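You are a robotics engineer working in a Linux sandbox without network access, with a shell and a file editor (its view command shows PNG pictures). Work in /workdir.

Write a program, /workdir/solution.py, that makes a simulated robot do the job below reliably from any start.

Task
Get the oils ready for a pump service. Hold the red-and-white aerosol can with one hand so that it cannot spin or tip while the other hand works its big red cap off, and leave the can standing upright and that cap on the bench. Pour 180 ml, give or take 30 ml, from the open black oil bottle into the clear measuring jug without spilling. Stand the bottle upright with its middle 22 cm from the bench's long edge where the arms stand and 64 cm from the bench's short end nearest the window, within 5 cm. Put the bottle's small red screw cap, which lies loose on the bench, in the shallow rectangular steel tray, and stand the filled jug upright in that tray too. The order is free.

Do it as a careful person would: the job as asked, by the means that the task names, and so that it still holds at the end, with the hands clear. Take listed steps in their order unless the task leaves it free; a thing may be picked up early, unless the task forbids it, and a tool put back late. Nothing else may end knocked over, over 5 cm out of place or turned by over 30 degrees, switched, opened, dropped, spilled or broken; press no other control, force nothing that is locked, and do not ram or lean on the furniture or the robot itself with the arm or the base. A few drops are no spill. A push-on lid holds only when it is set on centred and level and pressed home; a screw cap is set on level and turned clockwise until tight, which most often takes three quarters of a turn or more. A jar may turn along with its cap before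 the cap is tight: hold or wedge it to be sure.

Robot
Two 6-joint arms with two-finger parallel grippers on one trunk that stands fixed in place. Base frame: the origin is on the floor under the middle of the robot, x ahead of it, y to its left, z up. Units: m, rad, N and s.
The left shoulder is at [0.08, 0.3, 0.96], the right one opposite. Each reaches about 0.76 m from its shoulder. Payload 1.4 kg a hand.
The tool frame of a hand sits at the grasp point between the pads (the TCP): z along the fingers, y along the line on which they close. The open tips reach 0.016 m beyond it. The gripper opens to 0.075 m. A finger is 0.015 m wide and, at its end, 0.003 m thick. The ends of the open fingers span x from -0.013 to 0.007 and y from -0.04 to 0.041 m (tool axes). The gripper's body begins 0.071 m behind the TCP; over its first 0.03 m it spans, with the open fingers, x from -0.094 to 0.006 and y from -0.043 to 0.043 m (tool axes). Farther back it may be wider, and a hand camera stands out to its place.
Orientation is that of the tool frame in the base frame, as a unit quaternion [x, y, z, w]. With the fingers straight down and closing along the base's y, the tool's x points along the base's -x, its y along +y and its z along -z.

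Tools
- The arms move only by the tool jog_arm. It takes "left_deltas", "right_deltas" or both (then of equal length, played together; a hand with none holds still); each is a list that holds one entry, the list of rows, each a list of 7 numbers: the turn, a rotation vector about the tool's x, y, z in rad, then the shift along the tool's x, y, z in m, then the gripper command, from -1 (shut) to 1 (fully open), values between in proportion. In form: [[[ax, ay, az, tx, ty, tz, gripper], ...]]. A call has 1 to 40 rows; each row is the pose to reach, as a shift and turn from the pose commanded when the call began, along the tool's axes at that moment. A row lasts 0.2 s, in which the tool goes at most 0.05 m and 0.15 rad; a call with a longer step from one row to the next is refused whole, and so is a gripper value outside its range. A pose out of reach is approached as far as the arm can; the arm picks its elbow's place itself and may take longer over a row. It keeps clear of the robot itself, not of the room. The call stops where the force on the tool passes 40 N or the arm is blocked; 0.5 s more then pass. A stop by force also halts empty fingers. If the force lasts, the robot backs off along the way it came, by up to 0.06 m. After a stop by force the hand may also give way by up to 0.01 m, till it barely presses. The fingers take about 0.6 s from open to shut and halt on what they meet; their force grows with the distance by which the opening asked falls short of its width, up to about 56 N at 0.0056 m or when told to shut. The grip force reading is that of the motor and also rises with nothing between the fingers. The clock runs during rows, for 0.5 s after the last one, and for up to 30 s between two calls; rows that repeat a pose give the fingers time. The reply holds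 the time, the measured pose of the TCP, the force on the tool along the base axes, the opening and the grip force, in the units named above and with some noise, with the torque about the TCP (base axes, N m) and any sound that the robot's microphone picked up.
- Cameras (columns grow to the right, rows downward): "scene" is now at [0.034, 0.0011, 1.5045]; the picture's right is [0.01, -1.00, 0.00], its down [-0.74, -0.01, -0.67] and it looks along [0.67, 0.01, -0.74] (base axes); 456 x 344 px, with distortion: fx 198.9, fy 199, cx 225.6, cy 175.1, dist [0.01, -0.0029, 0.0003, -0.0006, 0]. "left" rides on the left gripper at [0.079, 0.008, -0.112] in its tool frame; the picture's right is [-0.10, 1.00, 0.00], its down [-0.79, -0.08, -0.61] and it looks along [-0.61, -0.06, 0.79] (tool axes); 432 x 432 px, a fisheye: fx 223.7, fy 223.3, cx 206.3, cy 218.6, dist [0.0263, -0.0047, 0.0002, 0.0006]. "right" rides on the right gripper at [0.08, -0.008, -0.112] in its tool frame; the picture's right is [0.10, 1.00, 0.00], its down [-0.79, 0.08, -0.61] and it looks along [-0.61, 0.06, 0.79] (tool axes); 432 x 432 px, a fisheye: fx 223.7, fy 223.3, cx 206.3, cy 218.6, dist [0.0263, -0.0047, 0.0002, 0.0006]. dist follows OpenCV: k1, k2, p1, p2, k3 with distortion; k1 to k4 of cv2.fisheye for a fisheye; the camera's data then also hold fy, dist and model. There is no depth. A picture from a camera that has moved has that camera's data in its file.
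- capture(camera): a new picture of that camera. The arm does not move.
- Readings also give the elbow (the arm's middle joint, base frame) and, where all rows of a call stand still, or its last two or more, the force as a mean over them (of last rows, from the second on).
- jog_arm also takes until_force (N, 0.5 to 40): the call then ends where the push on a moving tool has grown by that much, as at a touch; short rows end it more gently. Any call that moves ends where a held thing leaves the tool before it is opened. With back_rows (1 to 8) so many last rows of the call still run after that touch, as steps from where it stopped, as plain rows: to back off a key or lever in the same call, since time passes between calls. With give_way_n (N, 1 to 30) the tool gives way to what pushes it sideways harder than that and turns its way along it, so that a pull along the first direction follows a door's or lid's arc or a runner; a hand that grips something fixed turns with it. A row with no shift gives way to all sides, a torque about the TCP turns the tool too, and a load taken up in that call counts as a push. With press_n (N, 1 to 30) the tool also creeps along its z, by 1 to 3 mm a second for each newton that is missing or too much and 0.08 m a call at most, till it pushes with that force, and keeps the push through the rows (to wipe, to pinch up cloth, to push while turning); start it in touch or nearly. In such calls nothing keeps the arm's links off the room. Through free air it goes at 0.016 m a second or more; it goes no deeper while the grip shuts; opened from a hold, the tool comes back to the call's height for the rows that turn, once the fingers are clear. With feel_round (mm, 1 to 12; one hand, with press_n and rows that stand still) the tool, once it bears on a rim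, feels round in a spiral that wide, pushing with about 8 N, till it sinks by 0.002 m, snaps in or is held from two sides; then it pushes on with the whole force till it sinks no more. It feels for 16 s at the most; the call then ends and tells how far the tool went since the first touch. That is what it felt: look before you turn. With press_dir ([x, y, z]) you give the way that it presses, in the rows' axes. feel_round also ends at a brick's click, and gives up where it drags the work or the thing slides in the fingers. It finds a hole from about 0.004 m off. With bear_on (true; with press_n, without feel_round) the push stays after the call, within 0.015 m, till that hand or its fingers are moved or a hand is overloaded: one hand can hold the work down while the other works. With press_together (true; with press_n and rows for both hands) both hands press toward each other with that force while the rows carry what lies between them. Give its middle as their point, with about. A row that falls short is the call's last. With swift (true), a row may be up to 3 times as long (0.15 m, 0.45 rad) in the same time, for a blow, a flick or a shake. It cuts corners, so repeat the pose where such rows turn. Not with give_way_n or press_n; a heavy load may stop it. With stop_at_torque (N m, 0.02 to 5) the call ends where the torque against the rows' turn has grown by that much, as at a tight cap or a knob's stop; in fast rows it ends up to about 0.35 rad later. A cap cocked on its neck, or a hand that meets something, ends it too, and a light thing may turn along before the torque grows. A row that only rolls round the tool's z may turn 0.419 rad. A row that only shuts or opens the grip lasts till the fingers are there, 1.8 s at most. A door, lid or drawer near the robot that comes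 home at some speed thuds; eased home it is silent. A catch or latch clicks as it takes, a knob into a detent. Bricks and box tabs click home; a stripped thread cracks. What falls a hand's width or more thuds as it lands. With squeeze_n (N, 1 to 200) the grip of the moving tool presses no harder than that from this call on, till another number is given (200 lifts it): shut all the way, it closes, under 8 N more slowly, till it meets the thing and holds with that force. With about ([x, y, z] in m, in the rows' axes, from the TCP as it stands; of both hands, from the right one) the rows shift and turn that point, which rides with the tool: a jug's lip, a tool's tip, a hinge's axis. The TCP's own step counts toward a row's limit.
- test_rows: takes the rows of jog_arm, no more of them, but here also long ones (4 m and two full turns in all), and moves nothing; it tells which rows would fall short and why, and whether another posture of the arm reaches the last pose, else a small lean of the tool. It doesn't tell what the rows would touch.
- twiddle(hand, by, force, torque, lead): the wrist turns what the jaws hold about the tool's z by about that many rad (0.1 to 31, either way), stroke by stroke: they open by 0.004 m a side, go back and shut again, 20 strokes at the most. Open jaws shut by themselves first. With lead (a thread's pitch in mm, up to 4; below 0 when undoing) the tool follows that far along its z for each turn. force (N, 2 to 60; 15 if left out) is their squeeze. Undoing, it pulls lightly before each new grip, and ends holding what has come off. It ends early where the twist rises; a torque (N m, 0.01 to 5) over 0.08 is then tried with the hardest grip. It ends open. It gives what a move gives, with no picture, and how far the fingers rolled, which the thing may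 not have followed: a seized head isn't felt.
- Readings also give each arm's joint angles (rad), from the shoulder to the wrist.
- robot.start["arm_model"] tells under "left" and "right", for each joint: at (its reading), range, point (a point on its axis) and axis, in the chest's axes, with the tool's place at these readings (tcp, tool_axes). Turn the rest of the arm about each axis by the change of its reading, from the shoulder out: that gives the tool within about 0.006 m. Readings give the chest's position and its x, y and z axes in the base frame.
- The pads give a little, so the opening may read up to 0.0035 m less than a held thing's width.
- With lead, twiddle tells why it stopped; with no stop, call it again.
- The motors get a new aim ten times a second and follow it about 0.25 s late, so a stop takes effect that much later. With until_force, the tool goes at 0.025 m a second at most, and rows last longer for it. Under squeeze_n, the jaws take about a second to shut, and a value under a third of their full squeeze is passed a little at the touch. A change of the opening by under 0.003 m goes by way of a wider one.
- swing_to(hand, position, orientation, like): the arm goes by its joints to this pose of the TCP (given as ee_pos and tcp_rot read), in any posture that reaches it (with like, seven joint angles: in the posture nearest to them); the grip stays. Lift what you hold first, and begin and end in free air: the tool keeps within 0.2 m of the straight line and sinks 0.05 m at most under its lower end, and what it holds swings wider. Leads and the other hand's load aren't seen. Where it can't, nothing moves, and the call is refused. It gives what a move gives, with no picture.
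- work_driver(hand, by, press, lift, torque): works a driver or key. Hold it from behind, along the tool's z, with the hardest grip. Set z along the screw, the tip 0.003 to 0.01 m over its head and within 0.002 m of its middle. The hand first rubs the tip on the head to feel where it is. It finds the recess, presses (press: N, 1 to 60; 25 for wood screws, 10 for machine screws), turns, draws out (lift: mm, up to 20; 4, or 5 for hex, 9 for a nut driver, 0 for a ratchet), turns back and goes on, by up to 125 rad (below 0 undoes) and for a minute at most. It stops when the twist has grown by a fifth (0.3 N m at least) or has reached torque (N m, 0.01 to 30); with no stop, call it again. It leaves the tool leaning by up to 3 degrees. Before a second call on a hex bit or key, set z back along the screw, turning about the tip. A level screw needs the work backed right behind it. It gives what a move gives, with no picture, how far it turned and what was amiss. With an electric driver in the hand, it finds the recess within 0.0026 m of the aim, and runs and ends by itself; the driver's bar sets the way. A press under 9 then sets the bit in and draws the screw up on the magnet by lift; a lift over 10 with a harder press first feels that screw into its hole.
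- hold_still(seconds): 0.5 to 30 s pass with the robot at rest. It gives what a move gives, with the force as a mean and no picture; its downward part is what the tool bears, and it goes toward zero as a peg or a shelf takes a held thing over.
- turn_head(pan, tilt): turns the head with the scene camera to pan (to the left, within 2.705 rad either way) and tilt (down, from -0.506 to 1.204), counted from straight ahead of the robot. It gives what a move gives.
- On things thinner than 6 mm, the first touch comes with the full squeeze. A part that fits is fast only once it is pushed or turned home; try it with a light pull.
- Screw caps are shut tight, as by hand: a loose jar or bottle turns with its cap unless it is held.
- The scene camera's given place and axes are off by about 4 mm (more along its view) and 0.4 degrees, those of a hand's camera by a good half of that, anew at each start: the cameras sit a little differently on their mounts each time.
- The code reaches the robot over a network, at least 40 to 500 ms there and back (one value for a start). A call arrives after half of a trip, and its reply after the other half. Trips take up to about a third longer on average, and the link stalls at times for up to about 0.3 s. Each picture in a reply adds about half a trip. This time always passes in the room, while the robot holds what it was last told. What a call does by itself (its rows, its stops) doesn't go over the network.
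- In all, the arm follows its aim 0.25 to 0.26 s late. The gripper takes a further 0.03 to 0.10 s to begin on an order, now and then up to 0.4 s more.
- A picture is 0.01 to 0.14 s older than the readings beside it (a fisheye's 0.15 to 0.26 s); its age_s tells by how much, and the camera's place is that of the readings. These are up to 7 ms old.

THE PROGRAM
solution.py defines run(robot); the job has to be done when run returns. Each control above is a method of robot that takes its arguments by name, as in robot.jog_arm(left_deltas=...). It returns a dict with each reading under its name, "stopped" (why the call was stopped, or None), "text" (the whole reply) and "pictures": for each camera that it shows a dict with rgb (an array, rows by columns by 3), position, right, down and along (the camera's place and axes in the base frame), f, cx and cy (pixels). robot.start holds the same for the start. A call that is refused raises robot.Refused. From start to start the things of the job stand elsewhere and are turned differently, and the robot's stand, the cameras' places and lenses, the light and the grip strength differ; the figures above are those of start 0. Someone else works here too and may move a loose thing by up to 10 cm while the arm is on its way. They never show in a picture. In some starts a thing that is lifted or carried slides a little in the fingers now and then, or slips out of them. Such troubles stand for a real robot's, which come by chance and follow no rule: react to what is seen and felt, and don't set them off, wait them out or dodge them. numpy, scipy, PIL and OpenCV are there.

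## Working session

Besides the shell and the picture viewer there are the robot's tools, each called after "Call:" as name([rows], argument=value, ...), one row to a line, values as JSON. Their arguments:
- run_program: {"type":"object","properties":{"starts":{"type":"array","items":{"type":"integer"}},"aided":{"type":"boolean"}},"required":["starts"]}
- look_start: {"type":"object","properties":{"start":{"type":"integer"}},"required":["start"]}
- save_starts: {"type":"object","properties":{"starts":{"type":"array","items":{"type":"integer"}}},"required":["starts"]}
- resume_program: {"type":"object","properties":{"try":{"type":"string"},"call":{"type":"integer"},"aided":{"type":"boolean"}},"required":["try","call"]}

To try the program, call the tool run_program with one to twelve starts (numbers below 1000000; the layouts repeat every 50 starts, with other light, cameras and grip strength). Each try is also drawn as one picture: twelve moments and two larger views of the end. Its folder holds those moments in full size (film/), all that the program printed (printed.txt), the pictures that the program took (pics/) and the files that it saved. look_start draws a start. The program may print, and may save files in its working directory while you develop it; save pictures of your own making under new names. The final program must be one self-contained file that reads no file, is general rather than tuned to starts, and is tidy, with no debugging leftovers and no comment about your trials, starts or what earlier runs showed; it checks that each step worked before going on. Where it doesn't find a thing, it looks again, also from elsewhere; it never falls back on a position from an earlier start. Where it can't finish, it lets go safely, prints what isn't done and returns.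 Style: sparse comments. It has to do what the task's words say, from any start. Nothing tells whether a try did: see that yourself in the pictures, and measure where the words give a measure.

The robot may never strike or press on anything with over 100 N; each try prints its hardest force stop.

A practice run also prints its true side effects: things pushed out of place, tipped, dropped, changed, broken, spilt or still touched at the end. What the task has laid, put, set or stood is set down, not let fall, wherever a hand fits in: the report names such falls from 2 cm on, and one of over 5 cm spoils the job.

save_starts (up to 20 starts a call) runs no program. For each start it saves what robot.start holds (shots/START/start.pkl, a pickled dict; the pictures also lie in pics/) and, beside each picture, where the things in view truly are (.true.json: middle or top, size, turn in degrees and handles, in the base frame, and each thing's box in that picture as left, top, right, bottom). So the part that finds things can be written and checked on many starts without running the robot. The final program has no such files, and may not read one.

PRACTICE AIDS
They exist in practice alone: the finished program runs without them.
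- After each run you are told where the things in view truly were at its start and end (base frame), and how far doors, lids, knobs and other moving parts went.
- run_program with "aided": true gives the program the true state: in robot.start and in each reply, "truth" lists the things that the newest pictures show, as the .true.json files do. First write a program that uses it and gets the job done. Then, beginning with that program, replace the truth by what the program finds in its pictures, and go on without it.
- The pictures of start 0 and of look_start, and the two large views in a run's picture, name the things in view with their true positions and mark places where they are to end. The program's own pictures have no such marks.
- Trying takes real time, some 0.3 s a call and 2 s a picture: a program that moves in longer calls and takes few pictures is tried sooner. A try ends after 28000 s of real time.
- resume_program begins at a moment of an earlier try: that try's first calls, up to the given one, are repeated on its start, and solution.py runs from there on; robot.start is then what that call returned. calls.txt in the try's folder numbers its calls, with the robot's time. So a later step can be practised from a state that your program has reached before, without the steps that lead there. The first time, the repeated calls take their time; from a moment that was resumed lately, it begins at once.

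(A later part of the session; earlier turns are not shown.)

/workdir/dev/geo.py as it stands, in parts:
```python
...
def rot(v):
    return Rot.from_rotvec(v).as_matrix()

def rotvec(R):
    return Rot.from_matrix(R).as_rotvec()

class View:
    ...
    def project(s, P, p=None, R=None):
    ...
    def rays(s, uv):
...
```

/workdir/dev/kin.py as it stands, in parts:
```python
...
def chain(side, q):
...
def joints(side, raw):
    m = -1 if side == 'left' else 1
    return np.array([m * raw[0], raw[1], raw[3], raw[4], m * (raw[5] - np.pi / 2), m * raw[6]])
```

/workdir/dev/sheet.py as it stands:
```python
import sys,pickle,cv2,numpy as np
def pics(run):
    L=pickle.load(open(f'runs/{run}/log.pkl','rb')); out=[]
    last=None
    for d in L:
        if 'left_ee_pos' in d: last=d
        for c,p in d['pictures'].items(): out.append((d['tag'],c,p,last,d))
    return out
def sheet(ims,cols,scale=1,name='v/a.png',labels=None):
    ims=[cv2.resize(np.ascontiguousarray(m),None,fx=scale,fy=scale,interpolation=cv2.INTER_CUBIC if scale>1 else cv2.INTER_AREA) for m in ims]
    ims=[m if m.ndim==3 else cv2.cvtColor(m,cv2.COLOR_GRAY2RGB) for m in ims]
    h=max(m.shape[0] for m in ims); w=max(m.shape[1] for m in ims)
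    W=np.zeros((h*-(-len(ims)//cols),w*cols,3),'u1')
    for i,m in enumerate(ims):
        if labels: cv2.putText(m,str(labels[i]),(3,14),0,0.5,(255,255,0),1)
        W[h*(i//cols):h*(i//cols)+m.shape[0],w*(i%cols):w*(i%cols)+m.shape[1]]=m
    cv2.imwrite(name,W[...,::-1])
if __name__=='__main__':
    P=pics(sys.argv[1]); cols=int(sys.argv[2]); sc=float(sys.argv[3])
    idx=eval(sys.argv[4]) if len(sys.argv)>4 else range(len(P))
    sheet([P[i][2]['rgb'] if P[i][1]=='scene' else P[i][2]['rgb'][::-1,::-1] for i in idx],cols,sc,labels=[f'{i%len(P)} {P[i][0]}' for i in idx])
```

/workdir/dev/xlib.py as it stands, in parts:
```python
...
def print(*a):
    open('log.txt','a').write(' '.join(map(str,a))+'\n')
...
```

View /workdir/v/a.png

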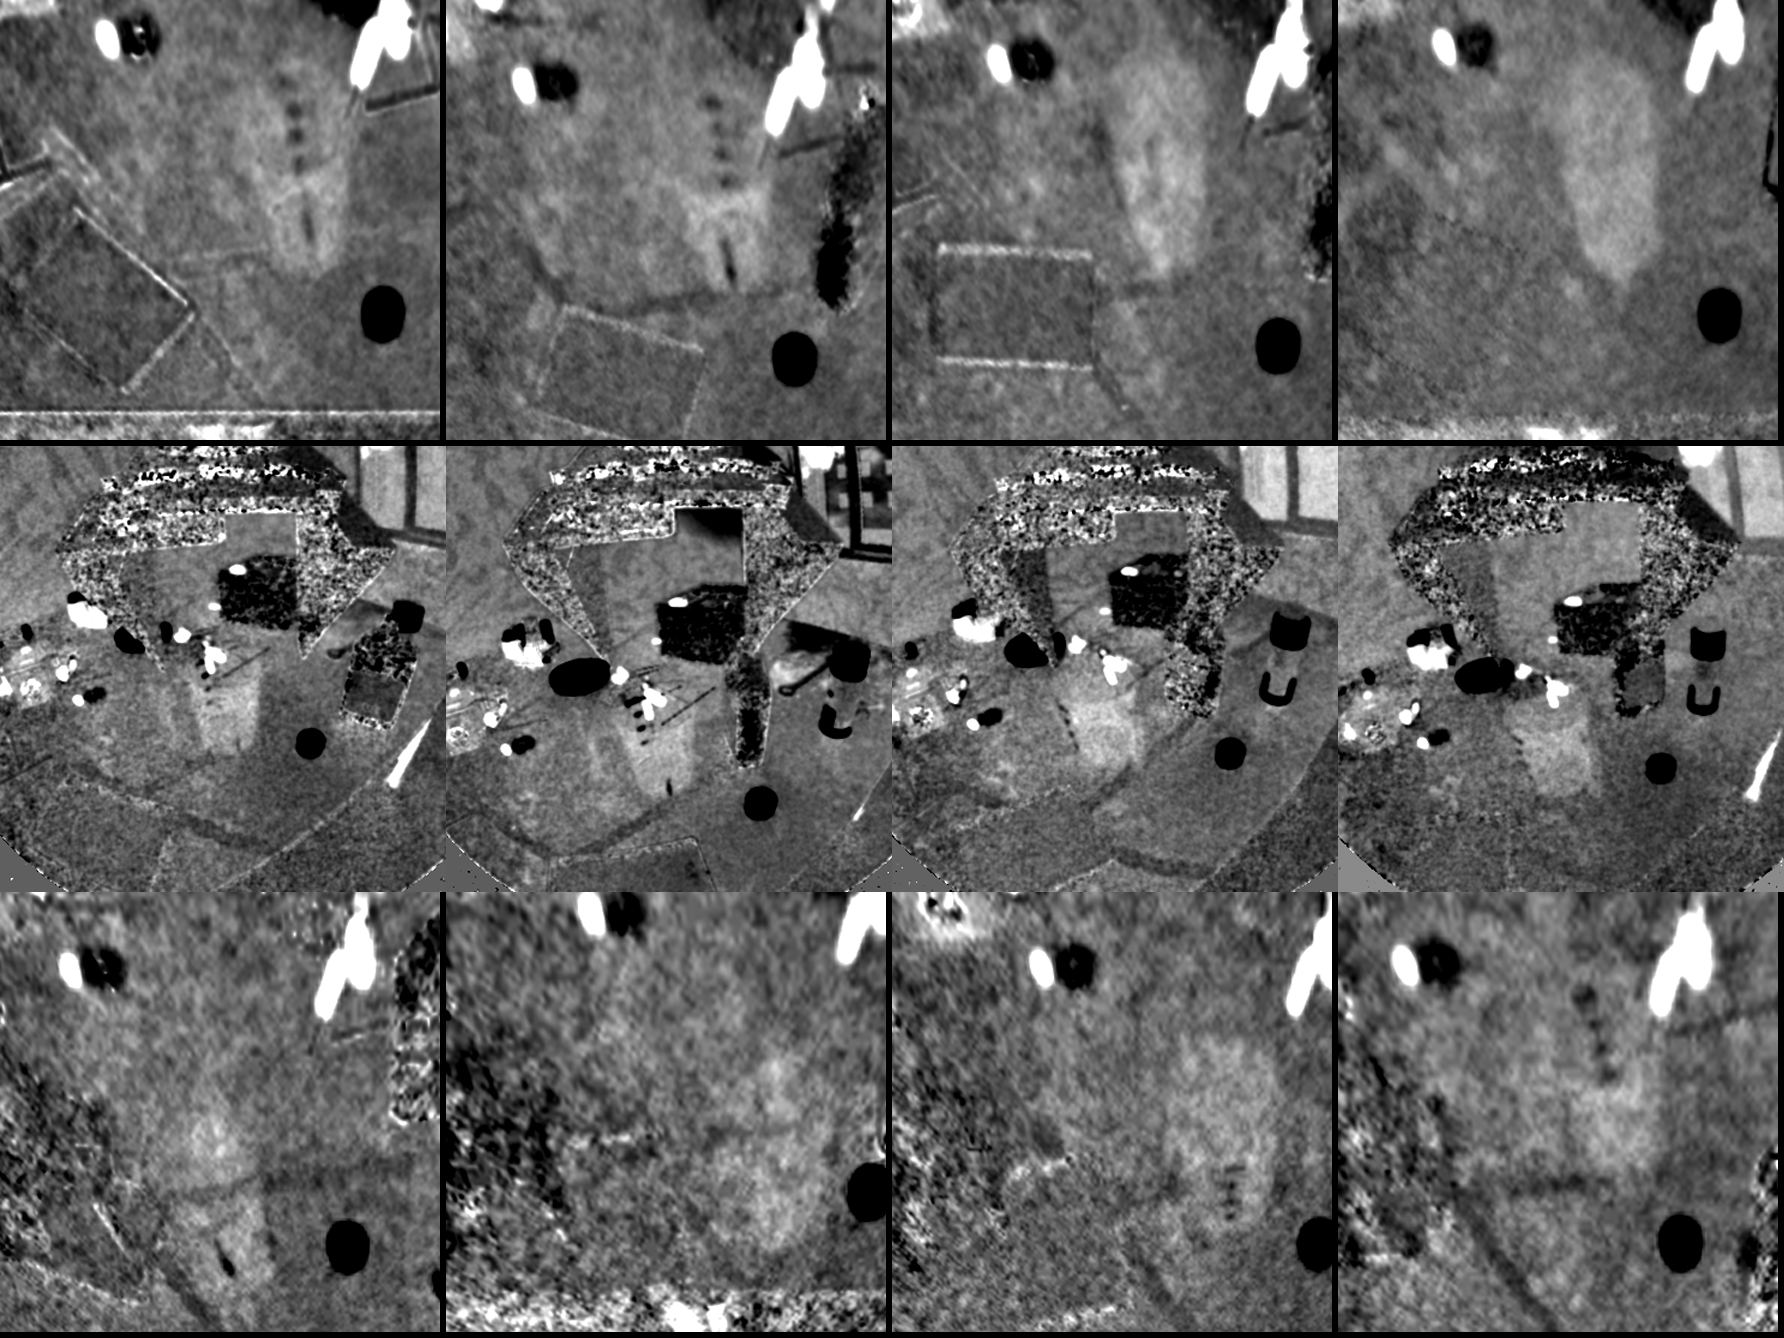

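```bash
cd /workdir; cat > dev/reg.py <<'E'
BENCH_Z = 0.78
RES = 0.0025
GX, GY = np.meshgrid(np.arange(0.2, 1.15, RES), np.arange(-1.0, 0.9, RES), indexing='ij')
GRID = np.stack([GX, GY, np.full_like(GX, BENCH_Z)], -1)

def blur(a, s): return cv2.GaussianBlur(a, (0, 0), s)

def sample(img, uv, mode=cv2.INTER_LINEAR):
    uv = np.asarray(uv, np.float32)
    if uv.ndim == 2:
        return cv2.remap(img, uv[None, :, 0], uv[None, :, 1], mode)[0]
    return cv2.remap(img, uv[..., 0], uv[..., 1], mode)

def log_grey(rgb): return np.log(rgb.astype('f4').mean(-1) + 8)

def texture(img, ok, fine, wide, floor=0.015):
    m = ok.astype('f4')
    d = blur(img * m, fine) / (blur(m, fine) + 1e-3) - blur(img * m, wide) / (blur(m, wide) + 1e-3)
    return m * d / np.sqrt(blur(d * d * m, wide) / (blur(m, wide) + 1e-3) + floor ** 2)

def free_pixels(v, side):
    h, w = v.rgb.shape[:2]
    uv = np.stack(np.meshgrid(np.arange(w), np.arange(h)), -1)
    g = v.rgb.max(-1)
    ok = g > 45
    m = (uv - v.c) / v.f
    ok &= ~((m[..., 1] > -0.2) & (np.abs(m[..., 0]) < 0.75) & (g < 80))
    ok &= ~((m[..., 1] > 0.4) & (np.abs(m[..., 0]) < 0.7))
    return cv2.erode(ok.astype('u1'), np.ones((7, 7))) 

def coarse(v, ref, ref_ok, free, p, R, reach=14):
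    h, w = v.rgb.shape[:2]
    uv = np.stack(np.meshgrid(np.arange(0, w, 2) + 0.5, np.arange(0, h, 2) + 0.5), -1)
    local = v.rays(uv) @ v.R
    d = local @ R.T
    t = (BENCH_Z - p[2]) / np.minimum(d[..., 2], -1e-3)
    ij = (((p + d * t[..., None]) - GRID[0, 0]) / RES)[..., [1, 0]]
    ok = (sample(ref_ok.astype('f4'), ij) > 0.9) & (d[..., 2] < -0.15)
    a = texture(sample(blur(ref, 1), ij), ok, 0.8, 4)
    mine = cv2.resize(free, None, fx=0.5, fy=0.5, interpolation=cv2.INTER_NEAREST) > 0
    b = texture(cv2.resize(log_grey(v.rgb), None, fx=0.5, fy=0.5, interpolation=cv2.INTER_AREA), mine, 0.8, 4)
    n = 11
    b = np.pad(b, reach)
    maps, at = [], []
    for i in range(n, a.shape[0] - n, 10):
        for j in range(n, a.shape[1] - n, 10):
            if ok[i - n:i + n + 1, j - n:j + n + 1].mean() > 0.6 and mine[i - n:i + n + 1, j - n:j + n + 1].mean() > 0.5:
                c = cv2.matchTemplate(b[i - n:i + n + 1 + 2 * reach, j - n:j + n + 1 + 2 * reach], a[i - n:i + n + 1, j - n:j + n + 1], cv2.TM_CCORR) / (2 * n + 1) ** 2
                maps.append(cv2.dilate(np.maximum(c, 0) ** 2, np.ones((3, 3)))); at.append((i, j))
    if len(at) < 4: return None
    maps, at = np.array(maps), np.array(at)
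    k = np.radians(np.arange(-8, 8.1, 0.67))
    turns = np.stack(np.meshgrid(k, k, k[::2]), -1).reshape(-1, 3)
    turns = turns[np.linalg.norm(turns, axis=1) < 0.15]
    moved = np.einsum('pi,kij->kpj', local[at[:, 0], at[:, 1]], rot(turns))
    s = np.rint((v.project(moved, np.zeros(3), np.eye(3)) - uv[at[:, 0], at[:, 1]]) / 2).astype(int) + reach
    inside = ((s >= 0) & (s <= 2 * reach)).all(-1)
    s = np.clip(s, 0, 2 * reach)
    score = (maps[np.arange(len(at)), s[..., 1], s[..., 0]] * inside).sum(1)
    return R @ rot(turns[score.argmax()])

def refine(v, ref, ref_ok, free, p0, R0, R=None, dbg=None):
    p, R = p0.copy(), (R0 if R is None else R)
    d = GRID - p
    uv = v.project(GRID[::4, ::4], p, R)
    near = ref_ok[::4, ::4] & (sample(free.astype('f4'), uv) > 0.5) & (np.hypot(d[::4, ::4, 0], d[::4, ::4, 1]) < 4.5 * (p[2] - BENCH_Z))
    if near.sum() < 50: return None
    i, j = np.nonzero(near)
    box = np.s_[max(4 * i.min() - 8, 0):4 * i.max() + 8, max(4 * j.min() - 8, 0):4 * j.max() + 8]
    G, A, A_ok = GRID[box], ref[box], ref_ok[box]
    grey, freef = blur(log_grey(v.rgb), 0.6), free.astype('f4')
    prior = np.diag([1 / 0.008 ** 2] * 3 + [1 / 0.06 ** 2] * 3)
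    for fine, wide, steps in ((3.5, 12, 4), (2, 7, 4), (1.3, 5, 4)):
        for _ in range(steps):
            uv = v.project(G, p, R)
            d = G - p
            ok = A_ok & (sample(freef, uv) > 0.99) & (np.hypot(d[..., 0], d[..., 1]) < 4.5 * (p[2] - BENCH_Z))
            a, b = texture(A, ok, fine * 0.8, wide), texture(sample(grey, uv), ok, fine, wide)
            ncc = blur(a * b, 2 * wide) / np.sqrt(blur(a * a, 2 * wide) * blur(b * b, 2 * wide) + 1e-4)
            w = np.clip(ncc, 0.05, 0.9) ** 2; w = w / (1 - w) * cv2.erode(ok.astype('u1'), np.ones((5, 5)))
            gx, gy = np.gradient((a + b) / 2, RES)
            sel = w > 0.02
            if sel.sum() < 100: return None
            dd, w_, r = d[sel], w[sel], (b - a)[sel]
            g = np.stack([gx[sel], gy[sel], -(gx[sel] * dd[:, 0] + gy[sel] * dd[:, 1]) / dd[:, 2]], -1)
            J = np.hstack([g, np.cross(dd, g)])
            w_ = w_ / (1 + (r / 0.7) ** 2) / (1 + (dd ** 2).sum(1) ** 2 / dd[:, 2] ** 2 / 0.5 ** 2) / (30 * fine ** 2)
            H = (J * w_[:, None]).T @ J
            x = np.linalg.solve(H + prior, J.T @ (w_ * r) * 1.3 - prior @ np.r_[p - p0, rotvec(R @ R0.T)])
            p, R = p + x[:3], rot(x[3:]) @ R
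    good = ((ncc > 0.6) & ok).sum() * RES ** 2
    if dbg is not None: dbg.append(np.clip(np.stack([a * 60 + 128, b * 60 + 128, b * 60 + 128], -1) * ok[..., None], 0, 255).astype('u1')[::-1, ::-1])
    return p, R, H, good, good / (ok.sum() * RES ** 2)
E
cat > dev/t6.py <<'E'
for f in ('geo','kin','reg'): exec(open(f'dev/{f}.py').read())
import sys,time,json; sys.path.insert(0,'dev')
from sheet import *
def corners(t):
    c=np.array(t['centre']);s=np.array(t['size'])/2+0.01
    R=rot([0,0,np.radians(t['yaw'])])
    return c+np.array([[a,b,d] for a in(-1,1) for b in(-1,1) for d in (-1,1)])*s@R.T
out=[]
for s in (0,2,19,33):
    P=pics(f'005_start{s}')
    V=[View(p[2]) for p in P if p[0]=='scene']
    T=P[0][4]['truth']
    strip=[t for t in T if t['name'].startswith('front')][0]['top']
    ref=np.mean([sample(log_grey(v.rgb),v.project(GRID),cv2.INTER_CUBIC) for v in V],0)
    ok=(GX>strip[0]-0.125+0.005)&(GY>strip[1]-0.73+0.01)&(GX<strip[0]+0.8)
    for v in V:
        uv=v.project(GRID); ok&=(uv>2).all(-1)&(uv<[453,341]).all(-1)
    m=np.ones(ok.shape,'u1')
    for t in T:
        if t['name'] in('penetrating oil can','motor oil bottle','lid','steel parts tray') and 'centre' in t:
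            c=corners(t); d=c-V[-1].p; g=V[-1].p+d*((BENCH_Z-V[-1].p[2])/d[:,2])[:,None]
            cv2.fillConvexPoly(m,cv2.convexHull((((g-GRID[0,0])/RES)[:,[1,0]]).astype('i4')),0)
    ok&=m>0
    dbg=[]
    for k,(tag,cam,pic,last,d) in enumerate(P):
        if cam=='scene': continue
        t0=time.time()
        v=View(pic); free=free_pixels(v,cam)
        R=coarse(v,ref,ok,free,v.p,v.R)
        r=refine(v,ref,ok,free,v.p,v.R,R,dbg) if R is not None else None
        if r is None: print(s,k,'none'); continue
        p,R2,H,good,frac=r
        pt,Rt=np.array(last[cam+'_ee_pos']),Rot.from_quat(last[cam+'_tcp_rot']).as_matrix()
        D=R2@v.R.T; tcp=p+D@(pt-v.p)
        q=joints(cam,last[cam+'_joint angles'])
        o,ax,_,_=chain(cam,q); J=np.vstack([np.cross(ax,pt-o).T,ax.T])
        dq=np.linalg.solve(J,np.r_[tcp-pt,rotvec(D)])
        out.append((s,cam,q,v.p,v.R,p,R2,H,good,frac,pt,Rt))
        print(s,k,cam[0],'dtcp',np.round((tcp-pt)*1000).astype(int),'rot(tool)',np.round(np.degrees(Rt.T@rotvec(D)),1),'dq',np.round(np.degrees(dq),1),'g %.3f %.2f'%(good,frac),'%.1fs'%(time.time()-t0))
    if s==0: sheet(dbg[:16],4,0.7)
pickle.dump(out,open('dev/regs.pkl','wb'))
E
python3 dev/t6.py > v/o.txt; head -60 v/o.txt
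```

```text
0 1 r dtcp [ 5  1 -3] rot(tool) [-0.8 -1.3  1.1] dq [-0.2  0.4 -0.3 -0.7 -1.4  0.9] g 0.045 0.41 0.4s
0 2 l dtcp [0 3 0] rot(tool) [ 0.6  3.  -1.8] dq [ 0.9  2.9 -3.9  4.   0.6 -0.9] g 0.068 0.48 0.5s
0 6 l dtcp [-1  6 -3] rot(tool) [ 0.3  3.1 -2. ] dq [ 1.3  2.4 -2.3  3.   0.6 -0.7] g 0.250 0.51 0.8s
0 7 l dtcp [-1  9 -7] rot(tool) [ 0.3  3.4 -2. ] dq [ 1.6  2.  -1.9  3.4  0.8 -0.5] g 0.281 0.57 0.8s
0 8 l dtcp [ -1   5 -12] rot(tool) [ 0.5  3.5 -1.4] dq [ 1.   1.9 -1.8  3.4  1.1 -0.5] g 0.264 0.44 0.8s
0 9 l dtcp [  1   3 -14] rot(tool) [ 0.4  3.5 -1.6] dq [ 0.7  3.2 -4.2  4.6  0.9 -1.1] g 0.169 0.34 0.7s
0 10 l dtcp [-1  5 -9] rot(tool) [ 1.5  2.9 -3.2] dq [ 0.9  3.5 -4.6  4.8  0.6 -1.3] g 0.223 0.42 0.8s
0 11 l dtcp [-1  7 -9] rot(tool) [-1.2  3.1 -0.5] dq [ 1.4  2.  -1.7  2.8  1.  -0.4] g 0.323 0.63 0.8s
0 12 l dtcp [ -2   8 -10] rot(tool) [ 2.7  2.4 -1.7] dq [ 1.3  2.  -1.6  3.2  0.8 -1.1] g 0.237 0.42 0.8s
0 13 l dtcp [-1  5 -9] rot(tool) [-2.7  2.3 -1.5] dq [ 1.2  2.2 -1.7  3.1  1.  -0.5] g 0.311 0.61 0.9s
0 14 l dtcp [  3   7 -15] rot(tool) [ 3.4 -0.3 -0.5] dq [ 2.1  1.5 -0.2  2.   1.9 -0.4] g 0.232 0.50 0.8s
0 15 l dtcp [  4   6 -16] rot(tool) [-3.6 -0.3 -1.3] dq [ 2.2  2.5 -0.5  1.7  2.4 -0.1] g 0.264 0.61 0.6s
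0 16 l dtcp [-1  5 -3] rot(tool) [ 0.4  3.2 -1.9] dq [ 1.2  2.5 -2.4  3.1  0.6 -0.8] g 0.252 0.53 0.9s
0 17 l dtcp [-1 11 -7] rot(tool) [ 0.1  3.4 -1.7] dq [ 1.6  2.  -2.5  3.9  1.  -0.4] g 0.199 0.46 1.0s
0 18 l dtcp [  0   9 -10] rot(tool) [-0.   3.8 -1.5] dq [ 1.4  2.1 -2.4  4.1  1.  -0.6] g 0.158 0.48 0.7s
0 19 l dtcp [  1   9 -12] rot(tool) [ 0.   3.8 -1.5] dq [ 1.6  1.8 -2.3  4.3  1.3 -0.6] g 0.085 0.61 0.3s
0 20 l dtcp [  2   8 -14] rot(tool) [ 0.   4.1 -1.3] dq [ 1.5  1.5 -2.2  4.8  1.4 -0.7] g 0.053 0.57 0.2s
0 21 r dtcp [3 2 0] rot(tool) [-0.6 -1.1  1.2] dq [-0.2 -0.3  0.5 -1.2 -0.8  1. ] g 0.385 0.70 0.9s
0 22 r dtcp [0 2 1] rot(tool) [-0.5 -0.3  1.1] dq [-0.1 -0.1 -0.  -0.1 -0.6  1. ] g 0.329 0.61 0.8s
0 23 r dtcp [0 3 4] rot(tool) [-0.8 -0.5  0.7] dq [ 0.   0.  -0.7  0.3 -0.8  0.8] g 0.317 0.49 0.9s
0 24 r dtcp [0 2 3] rot(tool) [-1.1 -0.7  0.8] dq [-0.2 -0.6  0.8 -0.9 -1.3  0.7] g 0.260 0.49 0.7s
0 25 r dtcp [2 4 3] rot(tool) [-0.4 -0.8  0.8] dq [ 0.1  0.4 -1.   0.  -0.7  1.1] g 0.324 0.57 0.9s
0 26 r dtcp [1 1 2] rot(tool) [-1.  -0.3  1.2] dq [-0.5 -0.5  0.5 -0.8 -1.1  0.6] g 0.445 0.65 1.2s
0 27 r dtcp [0 6 2] rot(tool) [-0.1 -0.8  1.1] dq [ 0.5  0.3 -0.8  0.2 -0.4  1.4] g 0.255 0.47 1.0s
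0 28 r dtcp [ 0 -1  1] rot(tool) [-1.   0.   0.8] dq [-0.5 -0.9  1.3 -1.2 -0.9  0.4] g 0.330 0.59 1.1s
0 29 r dtcp [-3  8  1] rot(tool) [ 0.4 -0.6  0.9] dq [ 1.7  0.1 -0.3  0.   0.8  1.7] g 0.245 0.47 0.8s
0 30 r dtcp [-3  1  0] rot(tool) [-0.5  0.7  0.6] dq [-0.1 -0.9  1.  -0.6 -0.7  0.5] g 0.331 0.62 0.8s
0 31 r dtcp [2 2 1] rot(tool) [-0.7 -1.   1.3] dq [-0.3 -0.3  0.3 -0.9 -0.9  1. ] g 0.389 0.71 1.0s
2 1 r dtcp [-5 -2  0] rot(tool) [ 1.  -2.  -0.5] dq [ 0.2 -2.8  2.8 -2.   1.  -0.3] g 0.146 0.70 0.6s
2 2 l dtcp [-3 -5 -2] rot(tool) [-1.  -2.2 -0.5] dq [-1.2 -2.6  4.  -3.6 -1.  -1.7] g 0.089 0.63 0.6s
2 6 l dtcp [-3 -5 -1] rot(tool) [-1.  -2.2 -0.5] dq [-1.4 -2.7  3.6 -3.1 -1.3 -1.9] g 0.253 0.45 1.0s
2 7 l dtcp [-6 -6  1] rot(tool) [-1.  -1.7 -0.3] dq [-1.7 -2.6  3.5 -2.8 -1.7 -1.8] g 0.277 0.45 0.9s
2 8 l dtcp [-9 -8  4] rot(tool) [-0.5 -1.9 -0.2] dq [-1.7 -2.8  3.5 -2.7 -1.7 -1.4] g 0.149 0.26 0.8s
2 9 l dtcp [3 0 3] rot(tool) [ 1.  -0.8 -1.9] dq [ 0.7  0.5 -1.  -0.2  1.5 -1.6] g 0.087 0.19 0.6s
2 10 l dtcp [-5 -8  1] rot(tool) [-1.3 -1.3  0.2] dq [-1.5 -3.9  6.4 -4.7 -1.4 -1.7] g 0.223 0.39 1.0s
2 11 l dtcp [-5 -7  2] rot(tool) [ 0.2 -2.3 -1. ] dq [-1.8 -2.8  4.  -3.  -1.7 -1.8] g 0.285 0.53 0.9s
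2 12 l dtcp [-6 -7  3] rot(tool) [-1.8 -0.8 -0.8] dq [-1.7 -2.2  2.7 -2.2 -1.6 -1.9] g 0.239 0.47 0.9s
2 13 l dtcp [-5 -7  1] rot(tool) [ 1.2 -1.9  0.1] dq [-1.7 -2.8  3.6 -2.9 -1.9 -1.3] g 0.273 0.48 0.9s
2 14 l dtcp [-10  -5   5] rot(tool) [-1.7  0.5 -1.2] dq [-2.9 -2.1  1.  -0.3 -2.9 -2.2] g 0.213 0.37 0.7s
2 15 l dtcp [-8 -5  3] rot(tool) [ 2.  -0.3 -0.5] dq [-2.2 -2.8  2.2 -1.3 -2.6 -1.6] g 0.222 0.51 0.6s
2 16 l dtcp [-3 -6 -1] rot(tool) [-0.9 -2.2 -0.5] dq [-1.5 -2.8  3.7 -3.1 -1.3 -1.9] g 0.256 0.45 0.9s
2 17 l dtcp [-6 -6  2] rot(tool) [-0.6 -2.1 -0.4] dq [-1.3 -2.7  4.  -3.4 -1.3 -1.5] g 0.204 0.40 0.9s
2 18 l dtcp [-7 -7  2] rot(tool) [-0.7 -1.9 -0.4] dq [-1.7 -2.1  3.1 -2.9 -1.9 -1.6] g 0.131 0.43 0.6s
2 19 l dtcp [-8 -6  5] rot(tool) [-0.4 -2.  -0.4] dq [-1.6 -2.   2.9 -2.9 -1.7 -1.3] g 0.072 0.56 0.3s
2 20 l dtcp [-9 -4  6] rot(tool) [ 0.1 -1.9 -0.5] dq [-1.1 -1.9  2.7 -2.7 -0.9 -0.9] g 0.044 0.51 0.2s
2 21 r dtcp [-6 -2  2] rot(tool) [ 1.2 -1.8 -0.3] dq [ 0.4 -3.2  3.4 -2.   1.2  0.1] g 0.420 0.77 0.9s
2 22 r dtcp [-7 -2  3] rot(tool) [ 1.6 -1.6 -0.4] dq [ 0.8 -3.4  3.9 -2.3  1.9  0.4] g 0.329 0.58 0.9s
2 23 r dtcp [-10  -1   5] rot(tool) [ 1.2 -1.4 -0.8] dq [ 0.9 -3.3  3.5 -1.7  1.8 -0.1] g 0.243 0.41 0.7s
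2 24 r dtcp [-7  1  3] rot(tool) [ 1.4 -1.2 -0.7] dq [ 0.9 -3.4  5.5 -3.3  2.1 -0.2] g 0.118 0.25 0.6s
2 25 r dtcp [-8 -1  2] rot(tool) [ 1.7 -1.  -1. ] dq [ 0.5 -4.8  7.1 -4.3  1.4  0.1] g 0.283 0.52 0.7s
2 26 r dtcp [-9 -3  5] rot(tool) [ 0.5 -1.9 -0. ] dq [ 0.7 -3.3  3.6 -1.7  1.7  0.1] g 0.392 0.59 0.8s
2 27 r dtcp [-10   0   5] rot(tool) [ 1.9 -0.3  0.2] dq [ 1.1 -3.1  3.2 -1.6  1.7  0.9] g 0.212 0.39 0.7s
2 28 r dtcp [-10  -4   4] rot(tool) [-0.5 -1.9 -0.7] dq [ 0.3 -3.4  3.2 -1.3  1.5 -0.4] g 0.314 0.62 0.8s
2 29 r dtcp [-14   0   4] rot(tool) [ 1.2  1.  -0.2] dq [ 2.6 -3.2  1.8  0.5  3.2  0.7] g 0.269 0.54 0.7s
2 30 r dtcp [-13  -5   4] rot(tool) [-1.5 -1.1 -1. ] dq [ 0.1 -4.2  1.9  1.   1.4 -0.9] g 0.291 0.61 0.6s
2 31 r dtcp [-6 -3  2] rot(tool) [ 1.3 -1.8 -0.3] dq [ 0.4 -3.2  3.4 -2.   1.3  0.1] g 0.419 0.78 0.9s
19 1 r dtcp [ 1 -3  4] rot(tool) [-1.3  3.7 -1.1] dq [-1.2  3.4 -4.3  4.6 -1.3 -2.3] g 0.142 0.57 0.8s
19 2 l dtcp [8 5 6] rot(tool) [-0.6  2.3  2.7] dq [ 0.3  3.4 -6.1  4.9 -0.6  3. ] g 0.090 0.67 0.5s
19 6 l dtcp [5 8 6] rot(tool) [-0.7  2.6  2.5] dq [ 0.7  3.8 -6.1  4.9 -0.6  3.2] g 0.259 0.43 0.9s
19 7 l dtcp [ 6 10  2] rot(tool) [-0.4  3.1  2.5] dq [ 1.3  3.7 -6.   5.3 -0.1  3.8] g 0.285 0.47 0.9s
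```

View /workdir/v/a.png

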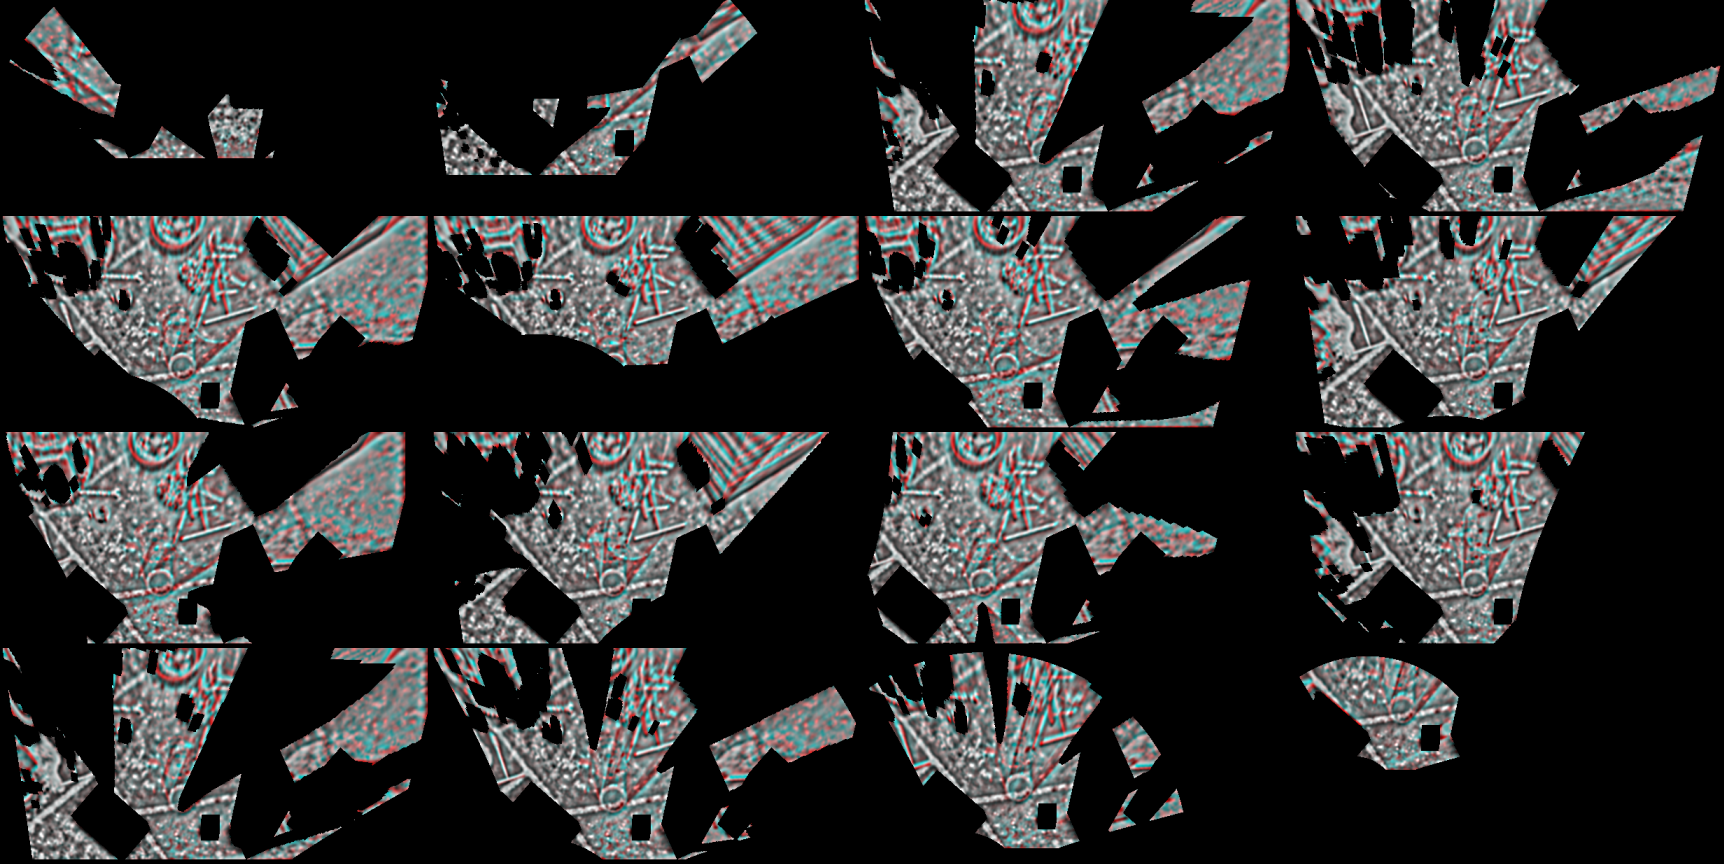

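```bash
cd /workdir; python3 - <<'E'
s=open('dev/reg.py').read()
s=s.replace("def refine(v, ref, ref_ok, free, p0, R0, R=None, dbg=None):","def refine(v, ref, ref_ok, free, p0, R0, R=None, dbg=None, eye=None):")
s=s.replace("    good = ((ncc","""    e = G[sel] - eye
    g[:, 2] = -(g[:, 0] * e[:, 0] + g[:, 1] * e[:, 1]) / e[:, 2]
    S = np.linalg.solve(H + 1e-2 * prior, (J * w_[:, None]).T @ np.hstack([g, np.cross(e, g)]))
    good = ((ncc""").replace("return p, R, H, good,","return p, R, H, S, good,")
open('dev/reg.py','w').write(s)
s=open('dev/t6.py').read()
s=s.replace("R,dbg)","R,dbg,V[-1].p)").replace("p,R2,H,good","p,R2,H,S,good").replace("V=[View(p[2]) for p in P if p[0]=='scene']","V=[View(p[2]) for p in P if p[0]=='scene'][-1:]")
open('dev/t6.py','w').write(s)
E
python3 dev/t6.py > v/o.txt
cat > dev/t7.py <<'E'
for f in ('geo','kin','reg'): exec(open(f'dev/{f}.py').read())
import pickle,sys
np.set_printoptions(precision=2,suppress=True,linewidth=200)
D=pickle.load(open('dev/regs.pkl','rb'))
def grav(side,q):
    o,ax,p,R=chain(side,q)
    C=[((o[1]+o[2])/2,1.4,2),((o[2]+o[3])/2,1.0,3),((o[3]+o[4])/2,0.45,4),(o[4]+R@[0,0,0.02],0.35,5),(o[4]+R@[0.015,0,0.08],0.7,6)]
    return np.array([sum(ax[j]@np.cross(c-o[j],[0,0,-9.81*m]) for c,m,n in C if j<n) for j in range(6)])
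for mode in (0,1,2):
  print('mode',mode)
  for s in (0,2,19,33):
    A=[];B=[];W=[];K=[]
    for (s_,cam,q,p0,R0,p,R,H,S,good,frac,pt,Rt) in D:
        if s_!=s or frac<0.3: continue
        o,ax,_,_=chain(cam,q); J=np.vstack([np.cross(ax,p0-o).T,ax.T])
        M=np.kron(np.eye(2),R0)
        a=np.zeros((6,54)); k=0 if cam=='left' else 24
        tau=grav(cam,q)
        a[:,k:k+6]=J; a[:,k+6:k+12]=M; a[:,k+12:k+18]=J*tau; a[:,k+18:k+24]=J*np.tanh(tau/0.05); a[:,48:]=-S
        C=np.linalg.inv(H+np.eye(6))+np.diag([0.0005**2]*3+[0.001**2]*3)
        A.append(a);B.append(np.r_[p-p0,rotvec(R@R0.T)]);W.append(np.linalg.inv(C));K.append((cam,pt-p0))
    sig=np.r_[np.tile(np.r_[[.02,.05,.06,.05,.03,.03],[.002]*3,[.003]*3,np.array([.001,.003,.003,.01,.01,.01])*(1 if mode else 1e-4),np.ones(6)*(.005 if mode>1 else 1e-6)],2),[.004]*3,[.005]*3]
    N=np.diag(1/sig**2)+sum(a.T@w@a for a,w in zip(A,W)); x=np.linalg.solve(N,sum(a.T@w@b for a,w,b in zip(A,W,B)))
    res=np.array([b-a@x for a,b in zip(A,B)]); 
    tcp=np.array([r[:3]+np.cross(r[3:],k[1]) for r,k in zip(res,K)])
    print(s,len(A),'rms tcp',tcp.std(0)*1000,'rot',np.degrees(res[:,3:].std(0)),'chi',np.mean([r@w@r for r,w in zip(res,W)]).round(1),'scene',x[48:51]*1000,np.degrees(x[51:]))
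    if mode==2:
      for k in (0,24): print('   dq',np.degrees(x[k:k+6]),'m',x[k+6:k+9]*1000,np.degrees(x[k+9:k+12]),'c',np.degrees(x[k+12:k+18]),'b',np.degrees(x[k+18:k+24]))
E
python3 dev/t7.py
```

```text
mode 0
0 28 rms tcp [0.92 1.41 1.01] rot [0.15 0.2  0.23] chi 11.8 scene [-1.63 -4.54  4.09] [0.07 0.49 1.25]
2 25 rms tcp [0.55 1.02 0.8 ] rot [0.14 0.14 0.21] chi 5.9 scene [8.92 1.16 5.6 ] [-0.05  0.02  0.33]
19 23 rms tcp [1.15 1.51 1.23] rot [0.14 0.25 0.18] chi 7.9 scene [-13.03   6.43  -3.27] [-0.43  0.8  -0.56]
33 24 rms tcp [0.59 1.6  1.21] rot [0.16 0.18 0.17] chi 7.9 scene [ 4.34 -2.83  7.86] [ 0.33  0.16 -1.27]
mode 1
0 28 rms tcp [1.06 1.15 1.01] rot [0.14 0.16 0.2 ] chi 9.2 scene [-1.73 -5.44  1.03] [0.14 0.49 0.94]
2 25 rms tcp [0.47 1.11 0.76] rot [0.14 0.11 0.2 ] chi 4.9 scene [9.83 0.39 4.14] [-0.01  0.01  0.33]
19 23 rms tcp [1.17 1.37 0.88] rot [0.13 0.18 0.17] chi 6.4 scene [-12.33   5.47  -5.73] [-0.38  0.69 -0.49]
33 24 rms tcp [0.74 1.6  1.17] rot [0.16 0.17 0.16] chi 7.2 scene [ 5.03 -2.65  7.6 ] [ 0.32  0.15 -0.94]
mode 2
0 28 rms tcp [1.12 1.19 1.01] rot [0.14 0.17 0.18] chi 8.2 scene [-1.33 -5.42  1.17] [0.17 0.53 0.95]
   dq [ 1.14 -0.32  0.47  2.89  0.42 -1.46] m [0.84 0.56 0.31] [ 0.01 -0.02 -0.05] c [0.   0.03 0.02 0.46 0.34 0.08] b [ 0.   -0.    0.    0.13 -0.05  0.39]
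   dq [ 0.9  -1.67  3.06 -1.18 -0.87  1.03] m [-2.22  1.11  2.37] [-0.12  0.05  0.09] c [ 0.    0.06 -0.24  0.61 -0.02  0.04] b [ 0.   -0.02  0.02 -0.08  0.11  0.17]
2 25 rms tcp [0.51 1.07 0.75] rot [0.14 0.1  0.18] chi 4.2 scene [9.83 0.51 4.95] [-0.01  0.08  0.35]
   dq [-0.3  -0.65  0.07 -2.06 -0.9  -0.96] m [-0.74 -0.83 -0.64] [-0.14  0.06  0.05] c [ 0.    0.03  0.08  0.16 -0.21 -0.05] b [ 0.   -0.01  0.   -0.03  0.02  0.27]
   dq [ 0.12 -0.61 -0.32 -1.19  0.97 -0.62] m [0.36 1.39 0.16] [-0.21 -0.07 -0.06] c [ 0.    0.03  0.06  0.3  -0.04 -0.02] b [ 0.   -0.01 -0.   -0.05  0.03  0.25]
19 23 rms tcp [1.24 1.38 0.88] rot [0.13 0.18 0.16] chi 6.1 scene [-12.13   5.26  -5.76] [-0.36  0.74 -0.47]
   dq [-0.77 -0.67  0.83  2.7  -0.38  2.18] m [-0.64 -0.53 -1.01] [-0.02  0.1   0.12] c [ 0.    0.04 -0.05  0.58 -0.01 -0.05] b [ 0.   -0.01  0.01  0.03  0.06  0.19]
   dq [-0.86 -0.52  1.23  4.22 -0.86 -1.3 ] m [ 0.94 -0.38 -3.51] [-0.05  0.08  0.03] c [ 0.    0.03 -0.1   0.55 -0.32 -0.07] b [ 0.   -0.01  0.01  0.06 -0.03  0.09]
33 24 rms tcp [0.72 1.54 1.23] rot [0.16 0.18 0.15] chi 6.8 scene [ 5.02 -2.83  8.62] [ 0.33  0.21 -0.9 ]
   dq [-1.1  -0.78 -0.19 -2.32 -2.53  1.26] m [-0.4   1.4   1.52] [-0.19  0.17  0.15] c [ 0.    0.05  0.06  0.03 -0.41 -0.03] b [ 0.   -0.01 -0.   -0.17 -0.02  0.18]
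   dq [-0.16  0.66 -1.99 -0.01  0.29 -3.75] m [2.45 1.49 0.81] [ 0.02 -0.17 -0.23] c [ 0.   -0.    0.25  0.02 -0.29 -0.05] b [ 0.    0.01 -0.01 -0.1   0.02  0.09]
```

```bash
cd /workdir; cat > dev/t8.py <<'E'
for f in ('geo','kin','reg'): exec(open(f'dev/{f}.py').read())
import pickle,sys; sys.path.insert(0,'dev')
from sheet import *
D=pickle.load(open('dev/regs.pkl','rb'))
def getview(s,k):
    P=pics(f'005_start{s}'); v=View(P[k][2])
    for d in D:
        if d[0]==s and np.allclose(d[3],v.p): v.p,v.R=d[5],d[6]
    return v,P[0][4]['truth']
def side(v,c,ang,w=0.1,h=0.25,res=0.0005,gain=1,off=0):
    U,Z=np.meshgrid(np.arange(-w,w,res),np.arange(h,-0.02,-res))
    Pn=np.stack([c[0]+U*np.cos(ang),c[1]+U*np.sin(ang),0.78+Z],-1)
    m=np.clip((sample(v.rgb,v.project(Pn),cv2.INTER_CUBIC).astype('f4')-off)*gain,0,255).astype('u1')
    for z in np.arange(0,h,0.02):
        for u in np.arange(-w,w,0.02): cv2.circle(m,(int(round((u+w)/res)),int(round((h-z)/res))),1 if abs(u)>1e-4 else 2,(255,255,0),-1)
    return m
ims=[]
def T(t,n): return [x for x in t if x['name']==n and 'centre' in x][0]
for s,k in ((0,17),(0,7),(19,17),(33,22)):
    v,t=getview(s,k); b=T(t,'motor oil bottle'); ims.append(side(v,b['centre'],np.radians(b['yaw']),gain=2))
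for s,k in ((0,21),(2,21)):
    v,t=getview(s,k); b=T(t,'penetrating oil can'); d=b['centre']-v.p; ims.append(side(v,b['centre'],np.arctan2(d[1],d[0])-np.pi/2))
for s,k in ((0,19),(0,20),(2,19),(2,20)):
    v,t=getview(s,k); b=T(t,'measuring jug'); ims.append(side(v,b['centre'],np.radians(b['yaw']),w=0.1,gain=2.2,off=80))
sheet(ims,5,0.95)
E
python3 dev/t8.py
```

```text
(no output)
```

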